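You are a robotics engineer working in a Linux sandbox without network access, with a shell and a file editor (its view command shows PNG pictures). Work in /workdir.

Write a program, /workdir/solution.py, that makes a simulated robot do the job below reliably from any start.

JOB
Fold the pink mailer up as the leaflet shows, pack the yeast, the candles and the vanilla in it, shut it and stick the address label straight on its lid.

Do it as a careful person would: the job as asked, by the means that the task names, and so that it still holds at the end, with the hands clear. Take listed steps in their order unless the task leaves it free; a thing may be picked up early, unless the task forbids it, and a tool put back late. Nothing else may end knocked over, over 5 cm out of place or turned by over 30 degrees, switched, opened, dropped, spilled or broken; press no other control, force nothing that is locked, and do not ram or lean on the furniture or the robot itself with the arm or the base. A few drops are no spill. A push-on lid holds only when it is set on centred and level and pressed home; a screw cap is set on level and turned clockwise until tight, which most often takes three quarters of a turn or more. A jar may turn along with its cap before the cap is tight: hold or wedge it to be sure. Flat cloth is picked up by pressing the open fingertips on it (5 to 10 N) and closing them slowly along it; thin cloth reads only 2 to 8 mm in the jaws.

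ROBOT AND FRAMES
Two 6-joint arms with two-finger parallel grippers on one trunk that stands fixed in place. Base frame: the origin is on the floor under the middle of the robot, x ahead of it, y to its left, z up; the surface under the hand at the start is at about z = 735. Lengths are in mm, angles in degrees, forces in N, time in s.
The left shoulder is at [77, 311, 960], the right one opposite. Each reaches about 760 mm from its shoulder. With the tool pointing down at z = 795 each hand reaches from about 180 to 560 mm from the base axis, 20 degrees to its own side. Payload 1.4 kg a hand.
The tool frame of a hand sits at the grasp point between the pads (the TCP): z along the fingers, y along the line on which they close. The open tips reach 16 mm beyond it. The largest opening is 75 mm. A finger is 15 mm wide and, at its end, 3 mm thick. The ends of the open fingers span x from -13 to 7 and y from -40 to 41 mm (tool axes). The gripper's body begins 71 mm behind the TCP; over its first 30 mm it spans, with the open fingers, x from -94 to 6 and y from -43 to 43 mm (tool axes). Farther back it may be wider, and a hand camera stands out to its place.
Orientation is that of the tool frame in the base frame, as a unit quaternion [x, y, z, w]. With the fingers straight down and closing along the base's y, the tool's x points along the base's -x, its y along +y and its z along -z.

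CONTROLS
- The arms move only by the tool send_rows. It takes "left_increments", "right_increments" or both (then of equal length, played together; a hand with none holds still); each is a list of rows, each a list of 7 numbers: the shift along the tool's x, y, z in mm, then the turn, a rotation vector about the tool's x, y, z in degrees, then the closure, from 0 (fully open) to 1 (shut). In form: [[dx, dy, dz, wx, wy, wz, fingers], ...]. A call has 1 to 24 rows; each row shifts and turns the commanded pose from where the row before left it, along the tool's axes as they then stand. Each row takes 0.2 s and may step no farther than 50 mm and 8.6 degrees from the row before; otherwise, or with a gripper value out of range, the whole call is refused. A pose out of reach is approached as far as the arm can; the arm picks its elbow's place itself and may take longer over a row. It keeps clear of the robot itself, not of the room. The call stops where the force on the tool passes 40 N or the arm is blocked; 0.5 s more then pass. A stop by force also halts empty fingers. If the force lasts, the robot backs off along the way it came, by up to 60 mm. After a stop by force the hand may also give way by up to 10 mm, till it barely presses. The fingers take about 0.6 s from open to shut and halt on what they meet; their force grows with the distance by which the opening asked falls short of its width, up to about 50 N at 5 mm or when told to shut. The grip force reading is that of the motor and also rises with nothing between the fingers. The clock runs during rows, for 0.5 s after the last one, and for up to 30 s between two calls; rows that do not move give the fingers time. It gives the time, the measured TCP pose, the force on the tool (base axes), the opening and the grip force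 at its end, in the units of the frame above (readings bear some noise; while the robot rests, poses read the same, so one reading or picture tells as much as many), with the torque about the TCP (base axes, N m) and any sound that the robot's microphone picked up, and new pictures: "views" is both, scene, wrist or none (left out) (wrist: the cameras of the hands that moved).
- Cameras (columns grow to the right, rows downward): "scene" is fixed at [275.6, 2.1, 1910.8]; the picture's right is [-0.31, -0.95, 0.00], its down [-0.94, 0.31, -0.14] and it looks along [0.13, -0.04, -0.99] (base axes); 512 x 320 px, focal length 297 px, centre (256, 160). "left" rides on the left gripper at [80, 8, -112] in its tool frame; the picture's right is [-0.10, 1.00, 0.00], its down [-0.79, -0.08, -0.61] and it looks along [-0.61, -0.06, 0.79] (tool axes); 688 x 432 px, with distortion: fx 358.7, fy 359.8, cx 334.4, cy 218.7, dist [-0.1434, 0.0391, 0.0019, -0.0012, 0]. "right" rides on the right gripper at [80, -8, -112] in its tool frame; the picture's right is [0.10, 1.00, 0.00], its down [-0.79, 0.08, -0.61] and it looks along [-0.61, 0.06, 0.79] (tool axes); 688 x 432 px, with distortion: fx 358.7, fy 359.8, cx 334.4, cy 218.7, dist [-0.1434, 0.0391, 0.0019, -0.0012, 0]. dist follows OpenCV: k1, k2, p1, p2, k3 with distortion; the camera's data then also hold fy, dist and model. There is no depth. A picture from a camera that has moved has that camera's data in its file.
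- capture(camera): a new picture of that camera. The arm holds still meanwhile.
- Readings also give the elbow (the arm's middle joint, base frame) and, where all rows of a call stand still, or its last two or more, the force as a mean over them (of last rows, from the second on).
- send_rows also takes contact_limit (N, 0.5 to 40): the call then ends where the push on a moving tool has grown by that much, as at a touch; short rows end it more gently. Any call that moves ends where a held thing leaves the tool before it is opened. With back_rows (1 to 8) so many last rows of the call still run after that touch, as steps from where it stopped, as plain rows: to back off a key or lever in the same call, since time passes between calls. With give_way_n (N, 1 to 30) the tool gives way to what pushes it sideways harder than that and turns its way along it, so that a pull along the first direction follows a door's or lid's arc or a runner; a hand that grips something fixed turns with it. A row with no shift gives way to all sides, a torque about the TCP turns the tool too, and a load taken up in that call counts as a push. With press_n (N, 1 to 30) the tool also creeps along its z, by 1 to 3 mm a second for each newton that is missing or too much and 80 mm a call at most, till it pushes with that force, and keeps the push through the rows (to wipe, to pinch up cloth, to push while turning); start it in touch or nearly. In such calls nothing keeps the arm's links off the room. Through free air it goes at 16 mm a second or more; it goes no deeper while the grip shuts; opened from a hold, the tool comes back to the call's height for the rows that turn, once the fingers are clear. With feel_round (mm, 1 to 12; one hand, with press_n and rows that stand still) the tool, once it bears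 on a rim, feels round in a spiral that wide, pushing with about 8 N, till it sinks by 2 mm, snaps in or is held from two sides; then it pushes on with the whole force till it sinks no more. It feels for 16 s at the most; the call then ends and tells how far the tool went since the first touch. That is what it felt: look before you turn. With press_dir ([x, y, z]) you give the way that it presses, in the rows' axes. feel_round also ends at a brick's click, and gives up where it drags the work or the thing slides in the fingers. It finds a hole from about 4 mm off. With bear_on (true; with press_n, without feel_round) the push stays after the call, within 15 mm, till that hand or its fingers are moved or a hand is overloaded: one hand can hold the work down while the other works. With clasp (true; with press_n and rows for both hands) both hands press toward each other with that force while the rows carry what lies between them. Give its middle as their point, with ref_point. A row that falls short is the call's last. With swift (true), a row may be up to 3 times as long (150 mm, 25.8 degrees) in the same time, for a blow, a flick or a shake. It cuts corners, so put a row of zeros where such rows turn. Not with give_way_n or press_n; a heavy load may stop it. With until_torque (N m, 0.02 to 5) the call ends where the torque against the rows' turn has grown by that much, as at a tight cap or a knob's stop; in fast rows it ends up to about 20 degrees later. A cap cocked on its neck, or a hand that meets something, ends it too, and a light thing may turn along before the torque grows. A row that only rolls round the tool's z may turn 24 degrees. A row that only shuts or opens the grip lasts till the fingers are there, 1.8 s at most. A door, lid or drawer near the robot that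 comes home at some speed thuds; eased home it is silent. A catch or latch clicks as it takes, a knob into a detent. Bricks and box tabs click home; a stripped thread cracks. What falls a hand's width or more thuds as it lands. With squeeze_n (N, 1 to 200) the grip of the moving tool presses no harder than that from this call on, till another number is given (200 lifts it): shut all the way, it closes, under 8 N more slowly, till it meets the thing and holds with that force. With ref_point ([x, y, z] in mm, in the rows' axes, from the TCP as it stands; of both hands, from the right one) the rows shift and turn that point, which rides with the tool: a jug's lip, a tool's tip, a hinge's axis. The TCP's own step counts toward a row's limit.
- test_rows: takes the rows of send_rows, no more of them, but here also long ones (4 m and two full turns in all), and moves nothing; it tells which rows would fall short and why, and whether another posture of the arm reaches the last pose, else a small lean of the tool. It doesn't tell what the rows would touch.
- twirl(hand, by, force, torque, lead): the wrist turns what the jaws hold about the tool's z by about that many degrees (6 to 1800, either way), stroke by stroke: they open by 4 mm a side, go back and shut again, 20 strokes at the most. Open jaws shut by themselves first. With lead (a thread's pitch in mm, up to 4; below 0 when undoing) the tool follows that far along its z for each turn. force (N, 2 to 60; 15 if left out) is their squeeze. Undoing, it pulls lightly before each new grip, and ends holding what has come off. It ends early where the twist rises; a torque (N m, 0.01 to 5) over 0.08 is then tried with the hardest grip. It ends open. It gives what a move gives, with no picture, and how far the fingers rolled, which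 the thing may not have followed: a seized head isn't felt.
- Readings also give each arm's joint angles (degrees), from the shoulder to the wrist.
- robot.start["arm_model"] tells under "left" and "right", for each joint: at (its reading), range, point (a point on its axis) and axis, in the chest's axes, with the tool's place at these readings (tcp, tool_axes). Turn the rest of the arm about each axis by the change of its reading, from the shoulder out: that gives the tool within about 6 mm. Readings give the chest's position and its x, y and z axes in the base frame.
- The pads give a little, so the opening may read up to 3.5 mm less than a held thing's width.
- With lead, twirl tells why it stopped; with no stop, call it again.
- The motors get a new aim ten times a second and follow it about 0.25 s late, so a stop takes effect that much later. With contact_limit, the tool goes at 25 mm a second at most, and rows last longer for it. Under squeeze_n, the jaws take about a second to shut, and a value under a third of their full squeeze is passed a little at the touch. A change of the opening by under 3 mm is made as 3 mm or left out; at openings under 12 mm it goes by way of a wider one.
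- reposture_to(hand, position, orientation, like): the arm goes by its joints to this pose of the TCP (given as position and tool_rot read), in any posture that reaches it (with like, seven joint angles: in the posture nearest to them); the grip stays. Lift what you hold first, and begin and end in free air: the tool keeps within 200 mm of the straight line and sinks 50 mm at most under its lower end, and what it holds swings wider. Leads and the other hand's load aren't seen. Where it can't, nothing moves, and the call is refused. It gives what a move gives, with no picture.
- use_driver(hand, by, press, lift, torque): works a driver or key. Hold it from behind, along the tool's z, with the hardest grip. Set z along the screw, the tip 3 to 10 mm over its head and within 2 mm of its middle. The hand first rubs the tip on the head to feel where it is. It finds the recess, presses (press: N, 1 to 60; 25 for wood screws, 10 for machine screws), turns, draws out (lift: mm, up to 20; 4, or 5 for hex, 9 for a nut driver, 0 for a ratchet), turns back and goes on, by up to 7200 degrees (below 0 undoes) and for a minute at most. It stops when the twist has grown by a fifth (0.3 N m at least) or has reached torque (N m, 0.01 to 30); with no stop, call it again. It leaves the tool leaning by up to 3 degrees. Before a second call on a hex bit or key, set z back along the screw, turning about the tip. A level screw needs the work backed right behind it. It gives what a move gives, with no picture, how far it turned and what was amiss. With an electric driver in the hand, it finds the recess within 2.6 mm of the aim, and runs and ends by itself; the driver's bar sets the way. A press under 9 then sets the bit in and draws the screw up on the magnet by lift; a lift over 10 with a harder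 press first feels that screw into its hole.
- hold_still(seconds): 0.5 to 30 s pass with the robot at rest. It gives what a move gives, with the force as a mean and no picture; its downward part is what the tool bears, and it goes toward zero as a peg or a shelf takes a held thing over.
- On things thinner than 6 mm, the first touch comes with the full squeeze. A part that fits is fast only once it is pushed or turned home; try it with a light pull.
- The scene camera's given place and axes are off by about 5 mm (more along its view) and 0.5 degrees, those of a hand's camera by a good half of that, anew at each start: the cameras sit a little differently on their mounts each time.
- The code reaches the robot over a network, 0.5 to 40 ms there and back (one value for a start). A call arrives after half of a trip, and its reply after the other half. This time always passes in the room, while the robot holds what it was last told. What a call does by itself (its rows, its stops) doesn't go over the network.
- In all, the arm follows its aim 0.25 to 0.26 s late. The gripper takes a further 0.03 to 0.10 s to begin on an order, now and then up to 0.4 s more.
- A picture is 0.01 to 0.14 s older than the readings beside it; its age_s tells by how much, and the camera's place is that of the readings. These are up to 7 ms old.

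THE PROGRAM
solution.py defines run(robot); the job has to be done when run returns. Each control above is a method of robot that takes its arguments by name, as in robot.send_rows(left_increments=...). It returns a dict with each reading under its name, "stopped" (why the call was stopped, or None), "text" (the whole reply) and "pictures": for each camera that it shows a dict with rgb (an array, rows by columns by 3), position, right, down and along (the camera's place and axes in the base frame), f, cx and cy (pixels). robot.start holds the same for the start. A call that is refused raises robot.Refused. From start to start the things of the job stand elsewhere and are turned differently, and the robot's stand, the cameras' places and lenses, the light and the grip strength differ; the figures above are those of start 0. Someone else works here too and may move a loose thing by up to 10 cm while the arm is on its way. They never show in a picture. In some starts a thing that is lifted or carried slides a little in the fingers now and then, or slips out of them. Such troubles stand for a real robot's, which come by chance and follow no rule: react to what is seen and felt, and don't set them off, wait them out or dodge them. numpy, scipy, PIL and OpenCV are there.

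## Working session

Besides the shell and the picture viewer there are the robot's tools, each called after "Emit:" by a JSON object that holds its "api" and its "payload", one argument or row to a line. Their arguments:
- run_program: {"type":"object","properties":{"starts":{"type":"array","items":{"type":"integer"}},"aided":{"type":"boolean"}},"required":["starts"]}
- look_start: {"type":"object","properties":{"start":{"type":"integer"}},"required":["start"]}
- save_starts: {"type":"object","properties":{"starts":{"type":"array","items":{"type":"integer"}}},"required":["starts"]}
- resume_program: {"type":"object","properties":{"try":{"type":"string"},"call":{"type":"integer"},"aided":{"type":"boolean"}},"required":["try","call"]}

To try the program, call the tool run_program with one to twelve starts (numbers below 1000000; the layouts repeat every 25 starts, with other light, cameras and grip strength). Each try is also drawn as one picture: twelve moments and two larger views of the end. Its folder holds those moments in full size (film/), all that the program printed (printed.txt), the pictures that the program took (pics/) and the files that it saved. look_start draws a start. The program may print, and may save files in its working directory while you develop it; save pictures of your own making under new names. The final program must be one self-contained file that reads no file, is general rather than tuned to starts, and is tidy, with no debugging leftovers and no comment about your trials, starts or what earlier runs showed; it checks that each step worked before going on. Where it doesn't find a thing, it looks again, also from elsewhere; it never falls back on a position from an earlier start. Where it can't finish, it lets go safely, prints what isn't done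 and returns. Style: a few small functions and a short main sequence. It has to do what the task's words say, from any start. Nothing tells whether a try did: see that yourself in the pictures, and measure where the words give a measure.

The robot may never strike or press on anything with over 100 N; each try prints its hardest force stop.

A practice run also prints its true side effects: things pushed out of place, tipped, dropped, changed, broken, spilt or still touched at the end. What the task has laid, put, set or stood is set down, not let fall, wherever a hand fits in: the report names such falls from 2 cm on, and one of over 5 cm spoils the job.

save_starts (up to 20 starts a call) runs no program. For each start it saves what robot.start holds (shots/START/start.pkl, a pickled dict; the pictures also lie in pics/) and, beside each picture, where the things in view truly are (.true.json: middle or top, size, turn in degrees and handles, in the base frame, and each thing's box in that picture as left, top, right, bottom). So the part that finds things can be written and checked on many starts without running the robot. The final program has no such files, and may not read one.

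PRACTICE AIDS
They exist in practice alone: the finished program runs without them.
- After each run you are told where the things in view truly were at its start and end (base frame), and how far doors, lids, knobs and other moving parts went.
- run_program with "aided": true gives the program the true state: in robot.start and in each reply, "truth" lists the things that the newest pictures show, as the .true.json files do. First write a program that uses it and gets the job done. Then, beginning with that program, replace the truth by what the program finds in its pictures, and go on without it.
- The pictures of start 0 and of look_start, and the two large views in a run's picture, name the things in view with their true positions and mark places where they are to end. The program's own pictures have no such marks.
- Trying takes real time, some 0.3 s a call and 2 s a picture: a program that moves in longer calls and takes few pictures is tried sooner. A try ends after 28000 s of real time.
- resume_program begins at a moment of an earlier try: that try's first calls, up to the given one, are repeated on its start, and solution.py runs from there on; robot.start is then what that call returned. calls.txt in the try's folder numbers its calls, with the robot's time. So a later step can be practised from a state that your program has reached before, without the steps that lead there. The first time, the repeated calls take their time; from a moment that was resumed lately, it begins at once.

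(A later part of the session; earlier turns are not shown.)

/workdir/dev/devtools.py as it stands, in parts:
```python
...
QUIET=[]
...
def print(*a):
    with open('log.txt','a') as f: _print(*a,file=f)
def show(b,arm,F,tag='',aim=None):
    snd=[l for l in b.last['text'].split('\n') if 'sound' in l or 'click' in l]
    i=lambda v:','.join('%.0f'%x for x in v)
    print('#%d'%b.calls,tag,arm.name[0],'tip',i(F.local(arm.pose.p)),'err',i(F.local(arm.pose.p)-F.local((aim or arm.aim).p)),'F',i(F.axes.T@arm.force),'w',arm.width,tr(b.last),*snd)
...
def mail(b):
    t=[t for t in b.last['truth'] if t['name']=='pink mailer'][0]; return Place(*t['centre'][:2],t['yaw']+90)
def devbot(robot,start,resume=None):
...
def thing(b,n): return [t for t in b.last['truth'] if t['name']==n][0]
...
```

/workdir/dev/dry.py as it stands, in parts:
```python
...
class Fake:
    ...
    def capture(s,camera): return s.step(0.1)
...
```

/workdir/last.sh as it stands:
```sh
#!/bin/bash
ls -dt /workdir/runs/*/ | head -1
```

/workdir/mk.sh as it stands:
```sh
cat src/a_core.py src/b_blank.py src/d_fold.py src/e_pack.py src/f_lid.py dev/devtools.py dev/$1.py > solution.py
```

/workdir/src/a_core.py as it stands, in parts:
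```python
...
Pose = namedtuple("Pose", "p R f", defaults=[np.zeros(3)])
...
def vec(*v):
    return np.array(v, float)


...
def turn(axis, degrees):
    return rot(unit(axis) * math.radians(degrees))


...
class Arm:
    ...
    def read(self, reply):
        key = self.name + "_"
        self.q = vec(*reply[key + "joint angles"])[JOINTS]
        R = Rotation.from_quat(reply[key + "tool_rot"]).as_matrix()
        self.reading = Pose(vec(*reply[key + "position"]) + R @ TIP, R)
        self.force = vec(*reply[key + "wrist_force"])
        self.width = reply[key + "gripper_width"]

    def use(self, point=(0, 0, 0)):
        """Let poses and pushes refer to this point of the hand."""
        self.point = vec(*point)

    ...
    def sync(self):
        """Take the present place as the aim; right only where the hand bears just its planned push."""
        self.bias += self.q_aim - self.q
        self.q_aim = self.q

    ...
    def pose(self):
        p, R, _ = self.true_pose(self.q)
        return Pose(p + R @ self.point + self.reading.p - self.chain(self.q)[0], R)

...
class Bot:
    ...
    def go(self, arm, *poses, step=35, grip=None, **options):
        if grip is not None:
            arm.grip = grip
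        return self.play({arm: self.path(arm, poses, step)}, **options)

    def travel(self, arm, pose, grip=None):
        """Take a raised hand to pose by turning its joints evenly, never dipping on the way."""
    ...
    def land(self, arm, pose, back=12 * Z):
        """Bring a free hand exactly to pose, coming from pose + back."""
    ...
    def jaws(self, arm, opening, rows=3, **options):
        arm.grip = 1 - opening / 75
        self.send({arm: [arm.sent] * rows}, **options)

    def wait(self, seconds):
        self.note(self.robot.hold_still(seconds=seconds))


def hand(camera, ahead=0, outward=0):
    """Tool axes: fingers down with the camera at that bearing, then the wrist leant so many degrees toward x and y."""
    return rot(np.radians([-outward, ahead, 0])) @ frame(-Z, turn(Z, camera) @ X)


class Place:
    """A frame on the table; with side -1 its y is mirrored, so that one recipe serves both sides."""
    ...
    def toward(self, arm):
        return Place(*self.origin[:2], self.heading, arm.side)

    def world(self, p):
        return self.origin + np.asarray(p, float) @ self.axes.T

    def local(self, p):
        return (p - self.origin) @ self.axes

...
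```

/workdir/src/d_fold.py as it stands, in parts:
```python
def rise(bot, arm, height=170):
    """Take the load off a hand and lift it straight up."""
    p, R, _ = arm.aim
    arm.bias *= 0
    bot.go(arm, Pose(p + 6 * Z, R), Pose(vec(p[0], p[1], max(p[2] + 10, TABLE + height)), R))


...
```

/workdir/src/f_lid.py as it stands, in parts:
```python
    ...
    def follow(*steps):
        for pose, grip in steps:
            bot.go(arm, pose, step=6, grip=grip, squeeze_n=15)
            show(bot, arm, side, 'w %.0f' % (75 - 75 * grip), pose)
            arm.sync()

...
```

```bash
cd /workdir && cat > src/g_label.py <<'E'


PINCH = hand(90, -45, 0)


def swing_box(bot, arm, box):
    """Push the shut box round by one corner, to where the label hand can meet it square."""
    R = hand(90, -30, 25)
    side = box.toward(arm)
    arm.use()
    bot.travel(arm, side((-90, 82, 130), R), grip=1)
    bot.go(arm, side((-90, 82, 40), R))
    bot.go(arm, side((25, 82, 40), R), step=9)
    bot.go(arm, side((5, 82, 50), R))
    rise(bot, arm)


def peeled(place, length, height):
    """The hand's pose when that much of the label hangs free between the fingertips and a surface."""
    return place((-28 + 0.29 * length, 0, height + 0.71 * length), PINCH)


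def take_label(bot, arm, label):
    """Pinch the label's free end and peel it off the feeder."""
    arm.use()
    p, R, _ = pose = peeled(label, 0, 75)
    back = label.axes @ vec(-30, 0, 0)
    bot.travel(arm, Pose(p + back + 70 * Z, R), grip=1 - 30 / 75)
    bot.go(arm, Pose(p + back, R))
    arm.sync()
    bot.go(arm, pose, step=8)
    arm.sync()
    bot.go(arm, pose)
    lab(bot, arm, label, 'at')
    bot.jaws(arm, 0, rows=6, squeeze_n=30)
    lab(bot, arm, label, 'shut')
    for s in (25, 50, 75, 110):
        bot.go(arm, peeled(label, s, 75), step=5)
        lab(bot, arm, label, 'peel %d' % s)
E
sed -i 's#src/f_lid.py#src/f_lid.py src/g_label.py#' mk.sh
cat >> dev/devtools.py <<'E'
def lab(b,arm,P,tag,cam=None):
    t=[t for t in b.last['truth'] if t['name']=='address label']; t=t[0] if t else None
    print('#%d'%b.calls,tag,'tip',P.local(arm.pose.p),'F',arm.force,'w',arm.width,*([P.local(vec(*t['centre'])),'yaw',(t['yaw']+90-P.heading+180)%360-180,'tilt',t['tilt'],t['size'],t['foot_top_z']] if t else []))
def place(b,n):
    t=thing(b,n); return Place(*t['centre'][:2],t['yaw']+90)
E
cat > dev/e20.py <<'E'
def run(robot):
    b=devbot(robot,17,resume='070_start17'); L,R=b.arms; QUIET.append(1)
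    P=Place(432,-404,-8)
    swing_box(b,R,mail(b)); show(b,R,mail(b),'swung')
    take_label(b,R,P)
    b.robot.capture(camera='right')
    M=mail(b); T=Place(*M.world((0,-20,0))[:2],M.heading if M.heading>15 else 30)
    b.travel(R,peeled(T,120,72)); lab(b,R,T,'over')
    b.travel(L,Pose(T.world((20,130,110)),turn(Z,T.heading)@hand(90,0,35)),grip=0); b.robot.capture(camera='left'); b.robot.capture(camera='right')
E
sh mk.sh e20; python3 dev/dry.py 070_start17 365
```

```text
dry ok, t=714 calls 384
```

Emit:
{"api": "resume_program", "payload": {
  "try": "070_start17",
  "call": 366,
  "aided": true
}}

```text
start 17: the program crashed; ended at 686 s after 0 calls; force stops 0; side effects: none; picture: runs/072_start17/film.png
truly, at the start (base frame, mm): pink mailer middle [386.0, -38.0, 736.0], turned -91.0 degrees; yeast middle [507.0, 184.0, 745.0], turned 140.0 degrees; pink mailer inside top [390.0, -38.0, 738.0], turned -91.0 degrees; candles middle [479.0, 285.0, 744.0], turned 82.0 degrees; vanilla middle [474.0, 392.0, 744.0], turned 102.0 degrees; address label middle [432.0, -404.0, 810.0], turned -98.0 degrees; pink mailer left inner wall middle [389.0, 170.0, 736.0], turned to 0.0 degrees (shut 90.0, open 0.0); pink mailer left wall top middle [388.0, 133.0, 736.0], turned to 0.0 degrees (shut 90.0, open 0.0); pink mailer left outer wall middle [388.0, 95.0, 736.0], turned to 0.0 degrees (shut 90.0, open 0.0); pink mailer left front ear middle [293.0, 86.0, 736.0], turned to -0.0 degrees (shut 90.0, open 0.0); pink mailer left back ear middle [482.0, 83.0, 736.0], turned to 0.0 degrees (shut 90.0, open 0.0); label feeder middle [472.0, -409.0, 772.0], turned -98.0 degrees; pink mailer left lid wing middle [578.0, 72.0, 736.0], turned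 to 0.0 degrees (shut 90.0, open 0.0); pink mailer front wall middle [290.0, -37.0, 736.0], turned to 0.0 degrees (shut 90.0, open 0.0); pink mailer back wall middle [482.0, -40.0, 736.0], turned to -0.0 degrees (shut 90.0, open 0.0); pink mailer right inner wall middle [383.0, -246.0, 736.0], turned to 0.0 degrees (shut 90.0, open 0.0)
truly, at the end (base frame, mm): yeast middle [511.0, 185.0, 745.0], turned 140.0 degrees; candles middle [479.0, 285.0, 744.0], turned 82.0 degrees; vanilla middle [474.0, 392.0, 744.0], turned 102.0 degrees; address label middle [432.0, -404.0, 810.0], turned -98.0 degrees; pink mailer lid middle [418.0, -27.0, 803.0], turned to 91.5 degrees (shut 90.0, open 0.0); pink mailer right wall top middle [420.0, -122.0, 805.0], turned to 91.5 degrees (shut 90.0, open 0.0); pink mailer front wall middle [356.0, -28.0, 771.0], turned to 89.4 degrees (shut 90.0, open 0.0); pink mailer tuck flap middle [359.0, -28.0, 770.0], turned to 88.1 degrees (shut 90.0, open 0.0); pink mailer right inner wall middle [420.0, -118.0, 771.0], turned to 87.9 degrees (shut 90.0, open 0.0); pink mailer right outer wall middle [420.0, -125.0, 771.0], turned to 89.6 degrees (shut 90.0, open 0.0); pink mailer left wall top middle [415.0, 69.0, 805.0], turned to 90.8 degrees (shut 90.0, open 0.0); pink mailer back wall middle [478.0, -25.0, 771.0], turned to 90.7 degrees (shut 90.0, open 0.0); pink mailer left lid wing middle [417.0, 60.0, 777.0], turned to 91.7 degrees (shut 90.0, open 0.0); pink mailer left front ear middle [381.0, 68.0, 770.0], turned to 89.5 degrees (shut 90.0, open 0.0); pink mailer left inner wall middle [415.0, 65.0, 771.0], turned to 88.6 degrees (shut 90.0, open 0.0); pink mailer left outer wall middle [415.0, 72.0, 771.0], turned to 89.6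 degrees (shut 90.0, open 0.0)
truly, parts that move: pink mailer left inner wall turns from 90 (shut) to 0 (open) degrees: 0 at the start, 0 to 88.6 on the way, 88.6 at the end; pink mailer left wall top turns from 90 (shut) to 0 (open) degrees: 0 at the start, 0 to 90.8 on the way, 90.8 at the end; pink mailer left outer wall turns from 90 (shut) to 0 (open) degrees: 0 at the start, 0 to 89.6 on the way, 89.6 at the end; pink mailer left front ear turns from 90 (shut) to 0 (open) degrees: -0 at the start, -0 to 89.5 on the way, 89.5 at the end; pink mailer left back ear turns from 90 (shut) to 0 (open) degrees: 0 at the start, 0 to 0 on the way, 0 at the end; pink mailer left lid wing turns from 90 (shut) to 0 (open) degrees: 0 at the start, 0 to 91.7 on the way, 91.7 at the end; pink mailer front wall turns from 90 (shut) to 0 (open) degrees: 0 at the start, 0 to 89.4 on the way, 89.4 at the end; pink mailer back wall turns from 90 (shut) to 0 (open) degrees: -0 at the start, -0 to 90.7 on the way, 90.7 at the end
Traceback (most recent call last):
  File "solution.py", line 807, in run
    swing_box(b,R,mail(b)); show(b,R,mail(b),'swung')
                  ~~~~^^^
  File "solution.py", line 765, in mail
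    t=[t for t in b.last['truth'] if t['name']=='pink mailer'][0]; return Place(*t['centre'][:2],t['yaw']+90)
      ~~~~~~~~~~~~~~~~~~~~~~~~~~~~~~~~~~~~~~~~~~~~~~~~~~~~~~~~^^^
IndexError: list index out of range
```

```bash
cd /workdir && cat > pics.sh <<'E'
#!/bin/sh
# last N program pictures of the newest run -> tmp/a.png
python3 - "$(./last.sh)" "$1" <<'P'
import glob,cv2,numpy as np,sys
f=sorted(glob.glob(sys.argv[1]+'/pics/*.png'))[-int(sys.argv[2]):]; print([x.split('/')[-1] for x in f])
I=[cv2.resize(cv2.imread(x),(688,432)) for x in f]
if len(I)%2: I.append(I[0]*0)
cv2.imwrite('tmp/a.png',np.vstack([np.hstack(I[i:i+2]) for i in range(0,len(I),2)]))
P
E
chmod +x pics.sh; ./pics.sh 3; cat $(./last.sh)/log.txt
```

```text
[]
resume 685.6 685.6Traceback (most recent call last):
  File "<stdin>", line 5, in <module>
    return _nx.concatenate(arrs, 0, dtype=dtype, casting=casting)
           ~~~~~~~~~~~~~~~^^^^^^^^^^^^^^^^^^^^^^^^^^^^^^^^^^^^^^^
ValueError: need at least one array to concatenate
```

View /workdir/tmp/a.png

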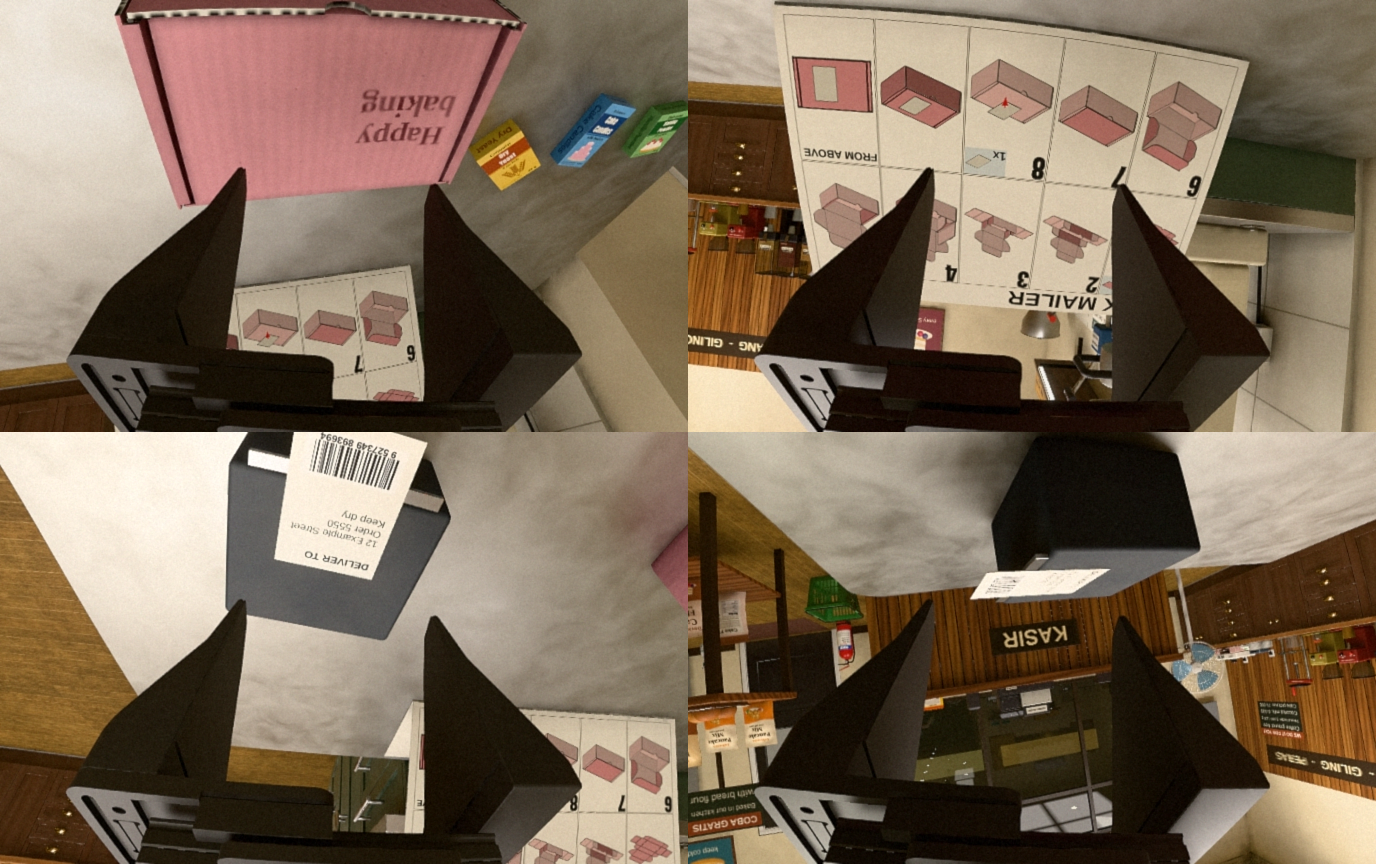

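```bash
cd /workdir && python3 - <<'E'
s=open('dev/devtools.py').read()
s=s.replace("""    t=[t for t in b.last['truth'] if t['name']=='pink mailer'][0]; return Place(*t['centre'][:2],t['yaw']+90)""","""    T={t['name']:vec(*t['centre'],t.get('yaw',0)) for t in b.last['truth'] if 'centre' in t}
    if 'pink mailer' in T: t=T['pink mailer']; return Place(*t[:2],t[3]+90)
    l,r=T['pink mailer left wall top'],T['pink mailer right wall top']; return Place(*(l+r)[:2]/2,math.degrees(math.atan2(r[0]-l[0],l[1]-r[1])))""")
open('dev/devtools.py','w').write(s)
E
sh mk.sh e20; python3 dev/dry.py 070_start17 365
```

```text
dry ok, t=714 calls 384
```

Emit:
{"api": "resume_program", "payload": {
  "try": "070_start17",
  "call": 366,
  "aided": true
}}

```text
start 17: the program ran to its end; ended at 717 s after 19 calls; force stops 0; side effects: mo label is still touched; picture: runs/073_start17/film.png
truly, at the start (base frame, mm): pink mailer middle [386.0, -38.0, 736.0], turned -91.0 degrees; yeast middle [507.0, 184.0, 745.0], turned 140.0 degrees; pink mailer inside top [390.0, -38.0, 738.0], turned -91.0 degrees; candles middle [479.0, 285.0, 744.0], turned 82.0 degrees; vanilla middle [474.0, 392.0, 744.0], turned 102.0 degrees; address label middle [432.0, -404.0, 810.0], turned -98.0 degrees; pink mailer left inner wall middle [389.0, 170.0, 736.0], turned to 0.0 degrees (shut 90.0, open 0.0); pink mailer left wall top middle [388.0, 133.0, 736.0], turned to 0.0 degrees (shut 90.0, open 0.0); pink mailer left outer wall middle [388.0, 95.0, 736.0], turned to 0.0 degrees (shut 90.0, open 0.0); pink mailer left front ear middle [293.0, 86.0, 736.0], turned to -0.0 degrees (shut 90.0, open 0.0); pink mailer left back ear middle [482.0, 83.0, 736.0], turned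 to 0.0 degrees (shut 90.0, open 0.0); label feeder middle [472.0, -409.0, 772.0], turned -98.0 degrees; pink mailer left lid wing middle [578.0, 72.0, 736.0], turned to 0.0 degrees (shut 90.0, open 0.0); pink mailer front wall middle [290.0, -37.0, 736.0], turned to 0.0 degrees (shut 90.0, open 0.0); pink mailer back wall middle [482.0, -40.0, 736.0], turned to -0.0 degrees (shut 90.0, open 0.0); pink mailer right inner wall middle [383.0, -246.0, 736.0], turned to 0.0 degrees (shut 90.0, open 0.0)
truly, at the end (base frame, mm): pink mailer middle [469.0, -9.0, 736.0], turned -66.0 degrees; yeast middle [511.0, 185.0, 745.0], turned 140.0 degrees; candles middle [479.0, 285.0, 744.0], turned 82.0 degrees; address label middle [496.0, -16.0, 866.0], turned -66.0 degrees; pink mailer left wall top middle [431.0, 78.0, 805.0], turned to 90.7 degrees (shut 90.0, open 0.0); pink mailer left lid wing middle [436.0, 71.0, 778.0], turned to 91.7 degrees (shut 90.0, open 0.0); pink mailer left outer wall middle [429.0, 82.0, 771.0], turned to 89.6 degrees (shut 90.0, open 0.0); pink mailer lid middle [470.0, -8.0, 804.0], turned to 91.3 degrees (shut 90.0, open 0.0); pink mailer right wall top middle [508.0, -96.0, 805.0], turned to 91.4 degrees (shut 90.0, open 0.0); pink mailer right lid wing middle [505.0, -86.0, 778.0], turned to 94.5 degrees (shut 90.0, open 0.0); pink mailer tuck flap middle [416.0, -32.0, 770.0], turned to 88.3 degrees (shut 90.0, open 0.0); pink mailer front wall middle [413.0, -34.0, 771.0], turned to 89.8 degrees (shut 90.0, open 0.0); pink mailer back wall middle [525.0, 16.0, 771.0], turned to 90.6 degrees (shut 90.0, open 0.0); pink mailer right inner wall middle [506.0, -92.0, 771.0], turned to 88.0 degrees (shut 90.0, open 0.0); pink mailer right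 outer wall middle [509.0, -99.0, 771.0], turned to 89.6 degrees (shut 90.0, open 0.0); pink mailer right front ear middle [477.0, -109.0, 770.0], turned to 89.6 degrees (shut 90.0, open 0.0)
truly, parts that move: pink mailer left inner wall turns from 90 (shut) to 0 (open) degrees: 0 at the start, 0 to 88.7 on the way, 88.7 at the end; pink mailer left wall top turns from 90 (shut) to 0 (open) degrees: 0 at the start, 0 to 90.8 on the way, 90.7 at the end; pink mailer left outer wall turns from 90 (shut) to 0 (open) degrees: 0 at the start, 0 to 89.6 on the way, 89.6 at the end; pink mailer left front ear turns from 90 (shut) to 0 (open) degrees: -0 at the start, -0 to 89.5 on the way, 89.5 at the end; pink mailer left back ear turns from 90 (shut) to 0 (open) degrees: 0 at the start, 0 to 0 on the way, 0 at the end; pink mailer left lid wing turns from 90 (shut) to 0 (open) degrees: 0 at the start, 0 to 91.7 on the way, 91.7 at the end; pink mailer front wall turns from 90 (shut) to 0 (open) degrees: 0 at the start, 0 to 89.8 on the way, 89.8 at the end; pink mailer back wall turns from 90 (shut) to 0 (open) degrees: -0 at the start, -0 to 90.7 on the way, 90.6 at the end
```

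```bash
cd /workdir && ./pics.sh 3; cat $(./last.sh)/log.txt
```

```text
['449_right.png', '452_left.png', '453_right.png']
resume 685.6 685.6
#370 swung r tip -84,-72,165 err -3,0,-5 F 2,-1,-2 w 0.0 lid=91 flap=88 wL=92
#374 at tip [-26.3  -0.6  76.8] F [ 0.6 -0.4 -0.7] w 30.1 [ 0.  0. 75.] yaw 0.0 tilt 1 [60.0, 85.0, 0.0] [809.0, 811.0]
#375 shut tip [-24.   -1.1  82.7] F [0.1 0.8 0.2] w 0.4 [ 3.   0.4 85. ] yaw 0.0 tilt 0 [60.0, 85.0, 0.0] [810.0, 830.0]
#376 peel 25 tip [-20.4   1.1  93. ] F [-0.3 -0.4 -2.2] w 0.4 [ 5.9  0.8 91. ] yaw 0.0 tilt 19 [60.0, 85.0, 0.0] [810.0, 841.0]
#377 peel 50 tip [-10.8   0.8 110.5] F [-0.8 -0.4 -2.9] w 0.4 [12.   0.7 99. ] yaw 0.0 tilt 33 [60.0, 85.0, 0.0] [810.0, 858.0]
#378 peel 75 tip [ -1.9   0.6 128.4] F [ 0.3 -0.4 -1.9] w 0.4 [ 15.1   0.1 110. ] yaw 0.0 tilt 48 [60.0, 85.0, 0.0] [814.0, 876.0]
#379 peel 110 tip [  8.9   2.3 150. ] F [-0.1 -0.5 -1.4] w 0.4 [ 26.    1.6 132. ] yaw 0.0 tilt 48 [60.0, 85.0, 0.0] [836.0, 898.0]
#381 over tip [  6.2   1.1 149.4] F [-0.2 -0.3  0.1] w 0.4 [ 21.4   2.9 131. ] yaw 0.12923311277810967 tilt 51 [60.0, 85.0, 0.0] [833.0, 899.0]
```

View /workdir/tmp/a.png

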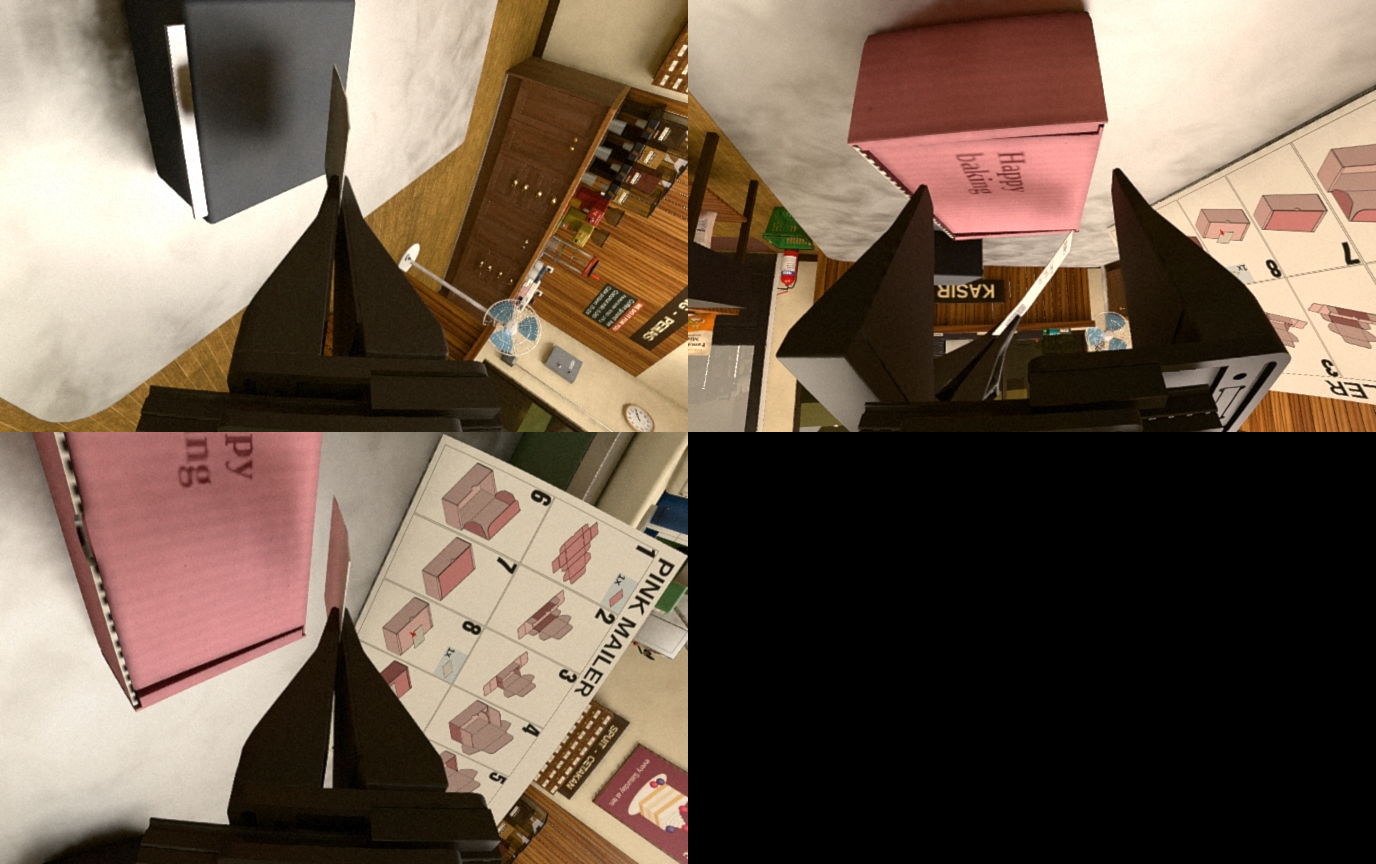

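```bash
cd /workdir && cat >> src/g_label.py <<'E'


def stick_label(bot, arm, helper, spot):
    """Lay the label on the lid from its far end, have the helper pin it there, and draw the fingers off it."""
    bot.travel(arm, peeled(spot, 105, 72))
    arm.sync()
    bot.follow(arm, peeled(spot, 82, 72))
    for s in (60, 40, 18):
        bot.go(arm, peeled(spot, s, 72), step=5)
        lab(bot, arm, spot, 'lay %d' % s)
    R = hand(170, -5, 35)
    helper.use()
    bot.travel(helper, spot((28, 0, 150), R), grip=1)
    bot.land(helper, spot((28, 0, 90), R))
    bot.go(helper, spot((28, 0, 72), R), spot((28, 0, 72), R, -8 * Z), step=5)
    lab(bot, helper, spot, 'pinned')
    bot.jaws(arm, 20, squeeze_n=200)
    lab(bot, arm, spot, 'open')
    p, R, _ = arm.aim
    for back in (12, 25, 50):
        bot.go(arm, Pose(p + spot.axes @ vec(-back, 0, back * 0.3), R), step=5)
        lab(bot, arm, spot, 'back %d' % back)
    rise(bot, arm)
    lab(bot, arm, spot, 'off')
E
cat > dev/e20.py <<'E'
def run(robot):
    b=devbot(robot,17,resume='073_start17'); L,R=b.arms; QUIET.append(1)
    M=mail(b); T=Place(*M.world((0,-20,0))[:2],M.heading)
    stick_label(b,R,L,T)
    b.robot.capture(camera='left')
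    rise(b,L); b.wait(5); lab(b,L,T,'free')
    b.travel(L,Pose(T.world((0,70,100)),turn(Z,T.heading)@hand(90,0,35)),grip=0); b.robot.capture(camera='left'); lab(b,L,T,'free')
E
sh mk.sh e20; python3 dev/dry.py 073_start17 382
```

```text
dry ok, t=745 calls 400
```

Emit:
{"api": "resume_program", "payload": {
  "try": "073_start17",
  "call": 383,
  "aided": true
}}

```text
start 17: the program ran to its end; ended at 750 s after 20 calls; force stops 0; side effects: none; picture: runs/074_start17/film.png
truly, at the start (base frame, mm): pink mailer middle [386.0, -38.0, 736.0], turned -91.0 degrees; yeast middle [507.0, 184.0, 745.0], turned 140.0 degrees; pink mailer inside top [390.0, -38.0, 738.0], turned -91.0 degrees; candles middle [479.0, 285.0, 744.0], turned 82.0 degrees; vanilla middle [474.0, 392.0, 744.0], turned 102.0 degrees; address label middle [432.0, -404.0, 810.0], turned -98.0 degrees; pink mailer left inner wall middle [389.0, 170.0, 736.0], turned to 0.0 degrees (shut 90.0, open 0.0); pink mailer left wall top middle [388.0, 133.0, 736.0], turned to 0.0 degrees (shut 90.0, open 0.0); pink mailer left outer wall middle [388.0, 95.0, 736.0], turned to 0.0 degrees (shut 90.0, open 0.0); pink mailer left front ear middle [293.0, 86.0, 736.0], turned to -0.0 degrees (shut 90.0, open 0.0); pink mailer left back ear middle [482.0, 83.0, 736.0], turned to 0.0 degrees (shut 90.0, open 0.0); label feeder middle [472.0, -409.0, 772.0], turned -98.0 degrees; pink mailer left lid wing middle [578.0, 72.0, 736.0], turned to 0.0 degrees (shut 90.0, open 0.0); pink mailer front wall middle [290.0, -37.0, 736.0], turned to 0.0 degrees (shut 90.0, open 0.0); pink mailer back wall middle [482.0, -40.0, 736.0], turned to -0.0 degrees (shut 90.0, open 0.0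); pink mailer right inner wall middle [383.0, -246.0, 736.0], turned to 0.0 degrees (shut 90.0, open 0.0)
truly, at the end (base frame, mm): yeast middle [511.0, 185.0, 745.0], turned 140.0 degrees; vanilla middle [474.0, 392.0, 744.0], turned 102.0 degrees; address label middle [474.0, -29.0, 805.0], turned -67.0 degrees; pink mailer left wall top middle [430.0, 78.0, 805.0], turned to 90.7 degrees (shut 90.0, open 0.0); pink mailer left lid wing middle [435.0, 70.0, 777.0], turned to 91.7 degrees (shut 90.0, open 0.0); pink mailer lid middle [469.0, -9.0, 803.0], turned to 91.4 degrees (shut 90.0, open 0.0); pink mailer left inner wall middle [431.0, 75.0, 771.0], turned to 88.7 degrees (shut 90.0, open 0.0); pink mailer left outer wall middle [429.0, 81.0, 771.0], turned to 89.6 degrees (shut 90.0, open 0.0); pink mailer back wall middle [524.0, 15.0, 771.0], turned to 90.8 degrees (shut 90.0, open 0.0); pink mailer tuck flap middle [414.0, -33.0, 770.0], turned to 88.3 degrees (shut 90.0, open 0.0); pink mailer front wall middle [412.0, -34.0, 771.0], turned to 89.5 degrees (shut 90.0, open 0.0); pink mailer right wall top middle [507.0, -96.0, 805.0], turned to 91.3 degrees (shut 90.0, open 0.0); pink mailer right lid wing middle [503.0, -86.0, 777.0], turned to 94.5 degrees (shut 90.0, open 0.0); pink mailer right inner wall middle [505.0, -93.0, 771.0], turned to 88.1 degrees (shut 90.0, open 0.0); pink mailer right outer wall middle [508.0, -99.0, 771.0], turned to 89.6 degrees (shut 90.0, open 0.0); label feeder middle [472.0, -409.0, 772.0], turned -98.0 degrees
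truly, parts that move: pink mailer left inner wall turns from 90 (shut) to 0 (open) degrees: 0 at the start, 0 to 88.7 on the way, 88.7 at the end; pink mailer left wall top turns from 90 (shut) to 0 (open) degrees: 0 at the start, 0 to 90.8 on the way, 90.7 at the end; pink mailer left outer wall turns from 90 (shut) to 0 (open) degrees: 0 at the start, 0 to 89.6 on the way, 89.6 at the end; pink mailer left front ear turns from 90 (shut) to 0 (open) degrees: -0 at the start, -0 to 89.5 on the way, 89.5 at the end; pink mailer left back ear turns from 90 (shut) to 0 (open) degrees: 0 at the start, 0 to 0 on the way, 0 at the end; pink mailer left lid wing turns from 90 (shut) to 0 (open) degrees: 0 at the start, 0 to 91.7 on the way, 91.7 at the end; pink mailer front wall turns from 90 (shut) to 0 (open) degrees: 0 at the start, 0 to 89.8 on the way, 89.5 at the end; pink mailer back wall turns from 90 (shut) to 0 (open) degrees: -0 at the start, -0 to 90.8 on the way, 90.8 at the end
```

```bash
cd /workdir && ./pics.sh 2; cat $(./last.sh)/log.txt
```

```text
['469_left.png', '473_left.png']
resume 716.4 716.4
#385 lay 60 tip [-11.    0.1 116.2] F [ 1.2  1.  -0.2] w 0.4 [  7.6   1.3 101. ] yaw 0.12923311277810967 tilt 43 [60.0, 85.0, 0.0] [806.0, 865.0]
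#386 lay 40 tip [-16.7  -0.2 101.7] F [0.5 0.2 0.7] w 0.4 [ 6.3  0.8 93. ] yaw 0.12923311277810967 tilt 29 [60.0, 85.0, 0.0] [806.0, 850.0]
#387 lay 18 tip [-23.3  -1.5  85.8] F [ 1.5  0.2 -1.1] w 0.4 [ 2.7  0.2 85. ] yaw 0.12923311277810967 tilt 13 [60.0, 85.0, 0.0] [806.0, 834.0]
#392 pinned tip [29.4  1.7 74.8] F [ 1.4 -1.  11.9] w 0.0 [ 1.8  0.6 85. ] yaw 0.12923311277810967 tilt 18 [60.0, 85.0, 0.0] [805.0, 834.0]
#393 open tip [-22.8  -1.4  86.1] F [-0.8  0.5 -0.2] w 20.3 [-1.7 -0.  81. ] yaw -0.8707668872218903 tilt 16 [60.0, 85.0, 0.0] [805.0, 827.0]
#394 back 12 tip [-32.8  -2.2  92.8] F [ 1.6  0.5 -1.1] w 20.3 [-1.7 -0.  80. ] yaw -0.8707668872218903 tilt 14 [60.0, 85.0, 0.0] [805.0, 825.0]
#395 back 25 tip [-46.8  -1.9  95.1] F [ 1.6  0.1 -0.6] w 20.3 [-4.  -0.1 73. ] yaw -0.8707668872218903 tilt 6 [60.0, 85.0, 0.0] [805.0, 811.0]
#396 back 50 tip [-72.4  -1.9 103.4] F [ 1.1  0.4 -2.2] w 20.3 [-4.  -0.1 72. ] yaw -0.8707668872218903 tilt 4 [60.0, 85.0, 0.0] [805.0, 809.0]
#397 off tip [-73.9  -0.2 165.3] F [ 0.5  0.5 -1.6] w 20.3 [-4.  -0.1 72. ] yaw -0.8707668872218903 tilt 4 [60.0, 85.0, 0.0] [805.0, 809.0]
#400 free tip [ 24.3   1.6 161.4] F [-0.7  0.1 -0.9] w 0.0 [-4.  -0.1 70. ] yaw -0.8707668872218903 tilt 2 [60.0, 85.0, 0.0] [803.0, 807.0]
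#402 free tip [-2.2 71.6 92.2] F [ 2.1  0.  -0.3] w 74.7 [-4.  -0.1 70. ] yaw -0.8707668872218903 tilt 2 [60.0, 85.0, 0.0] [803.0, 807.0]
```

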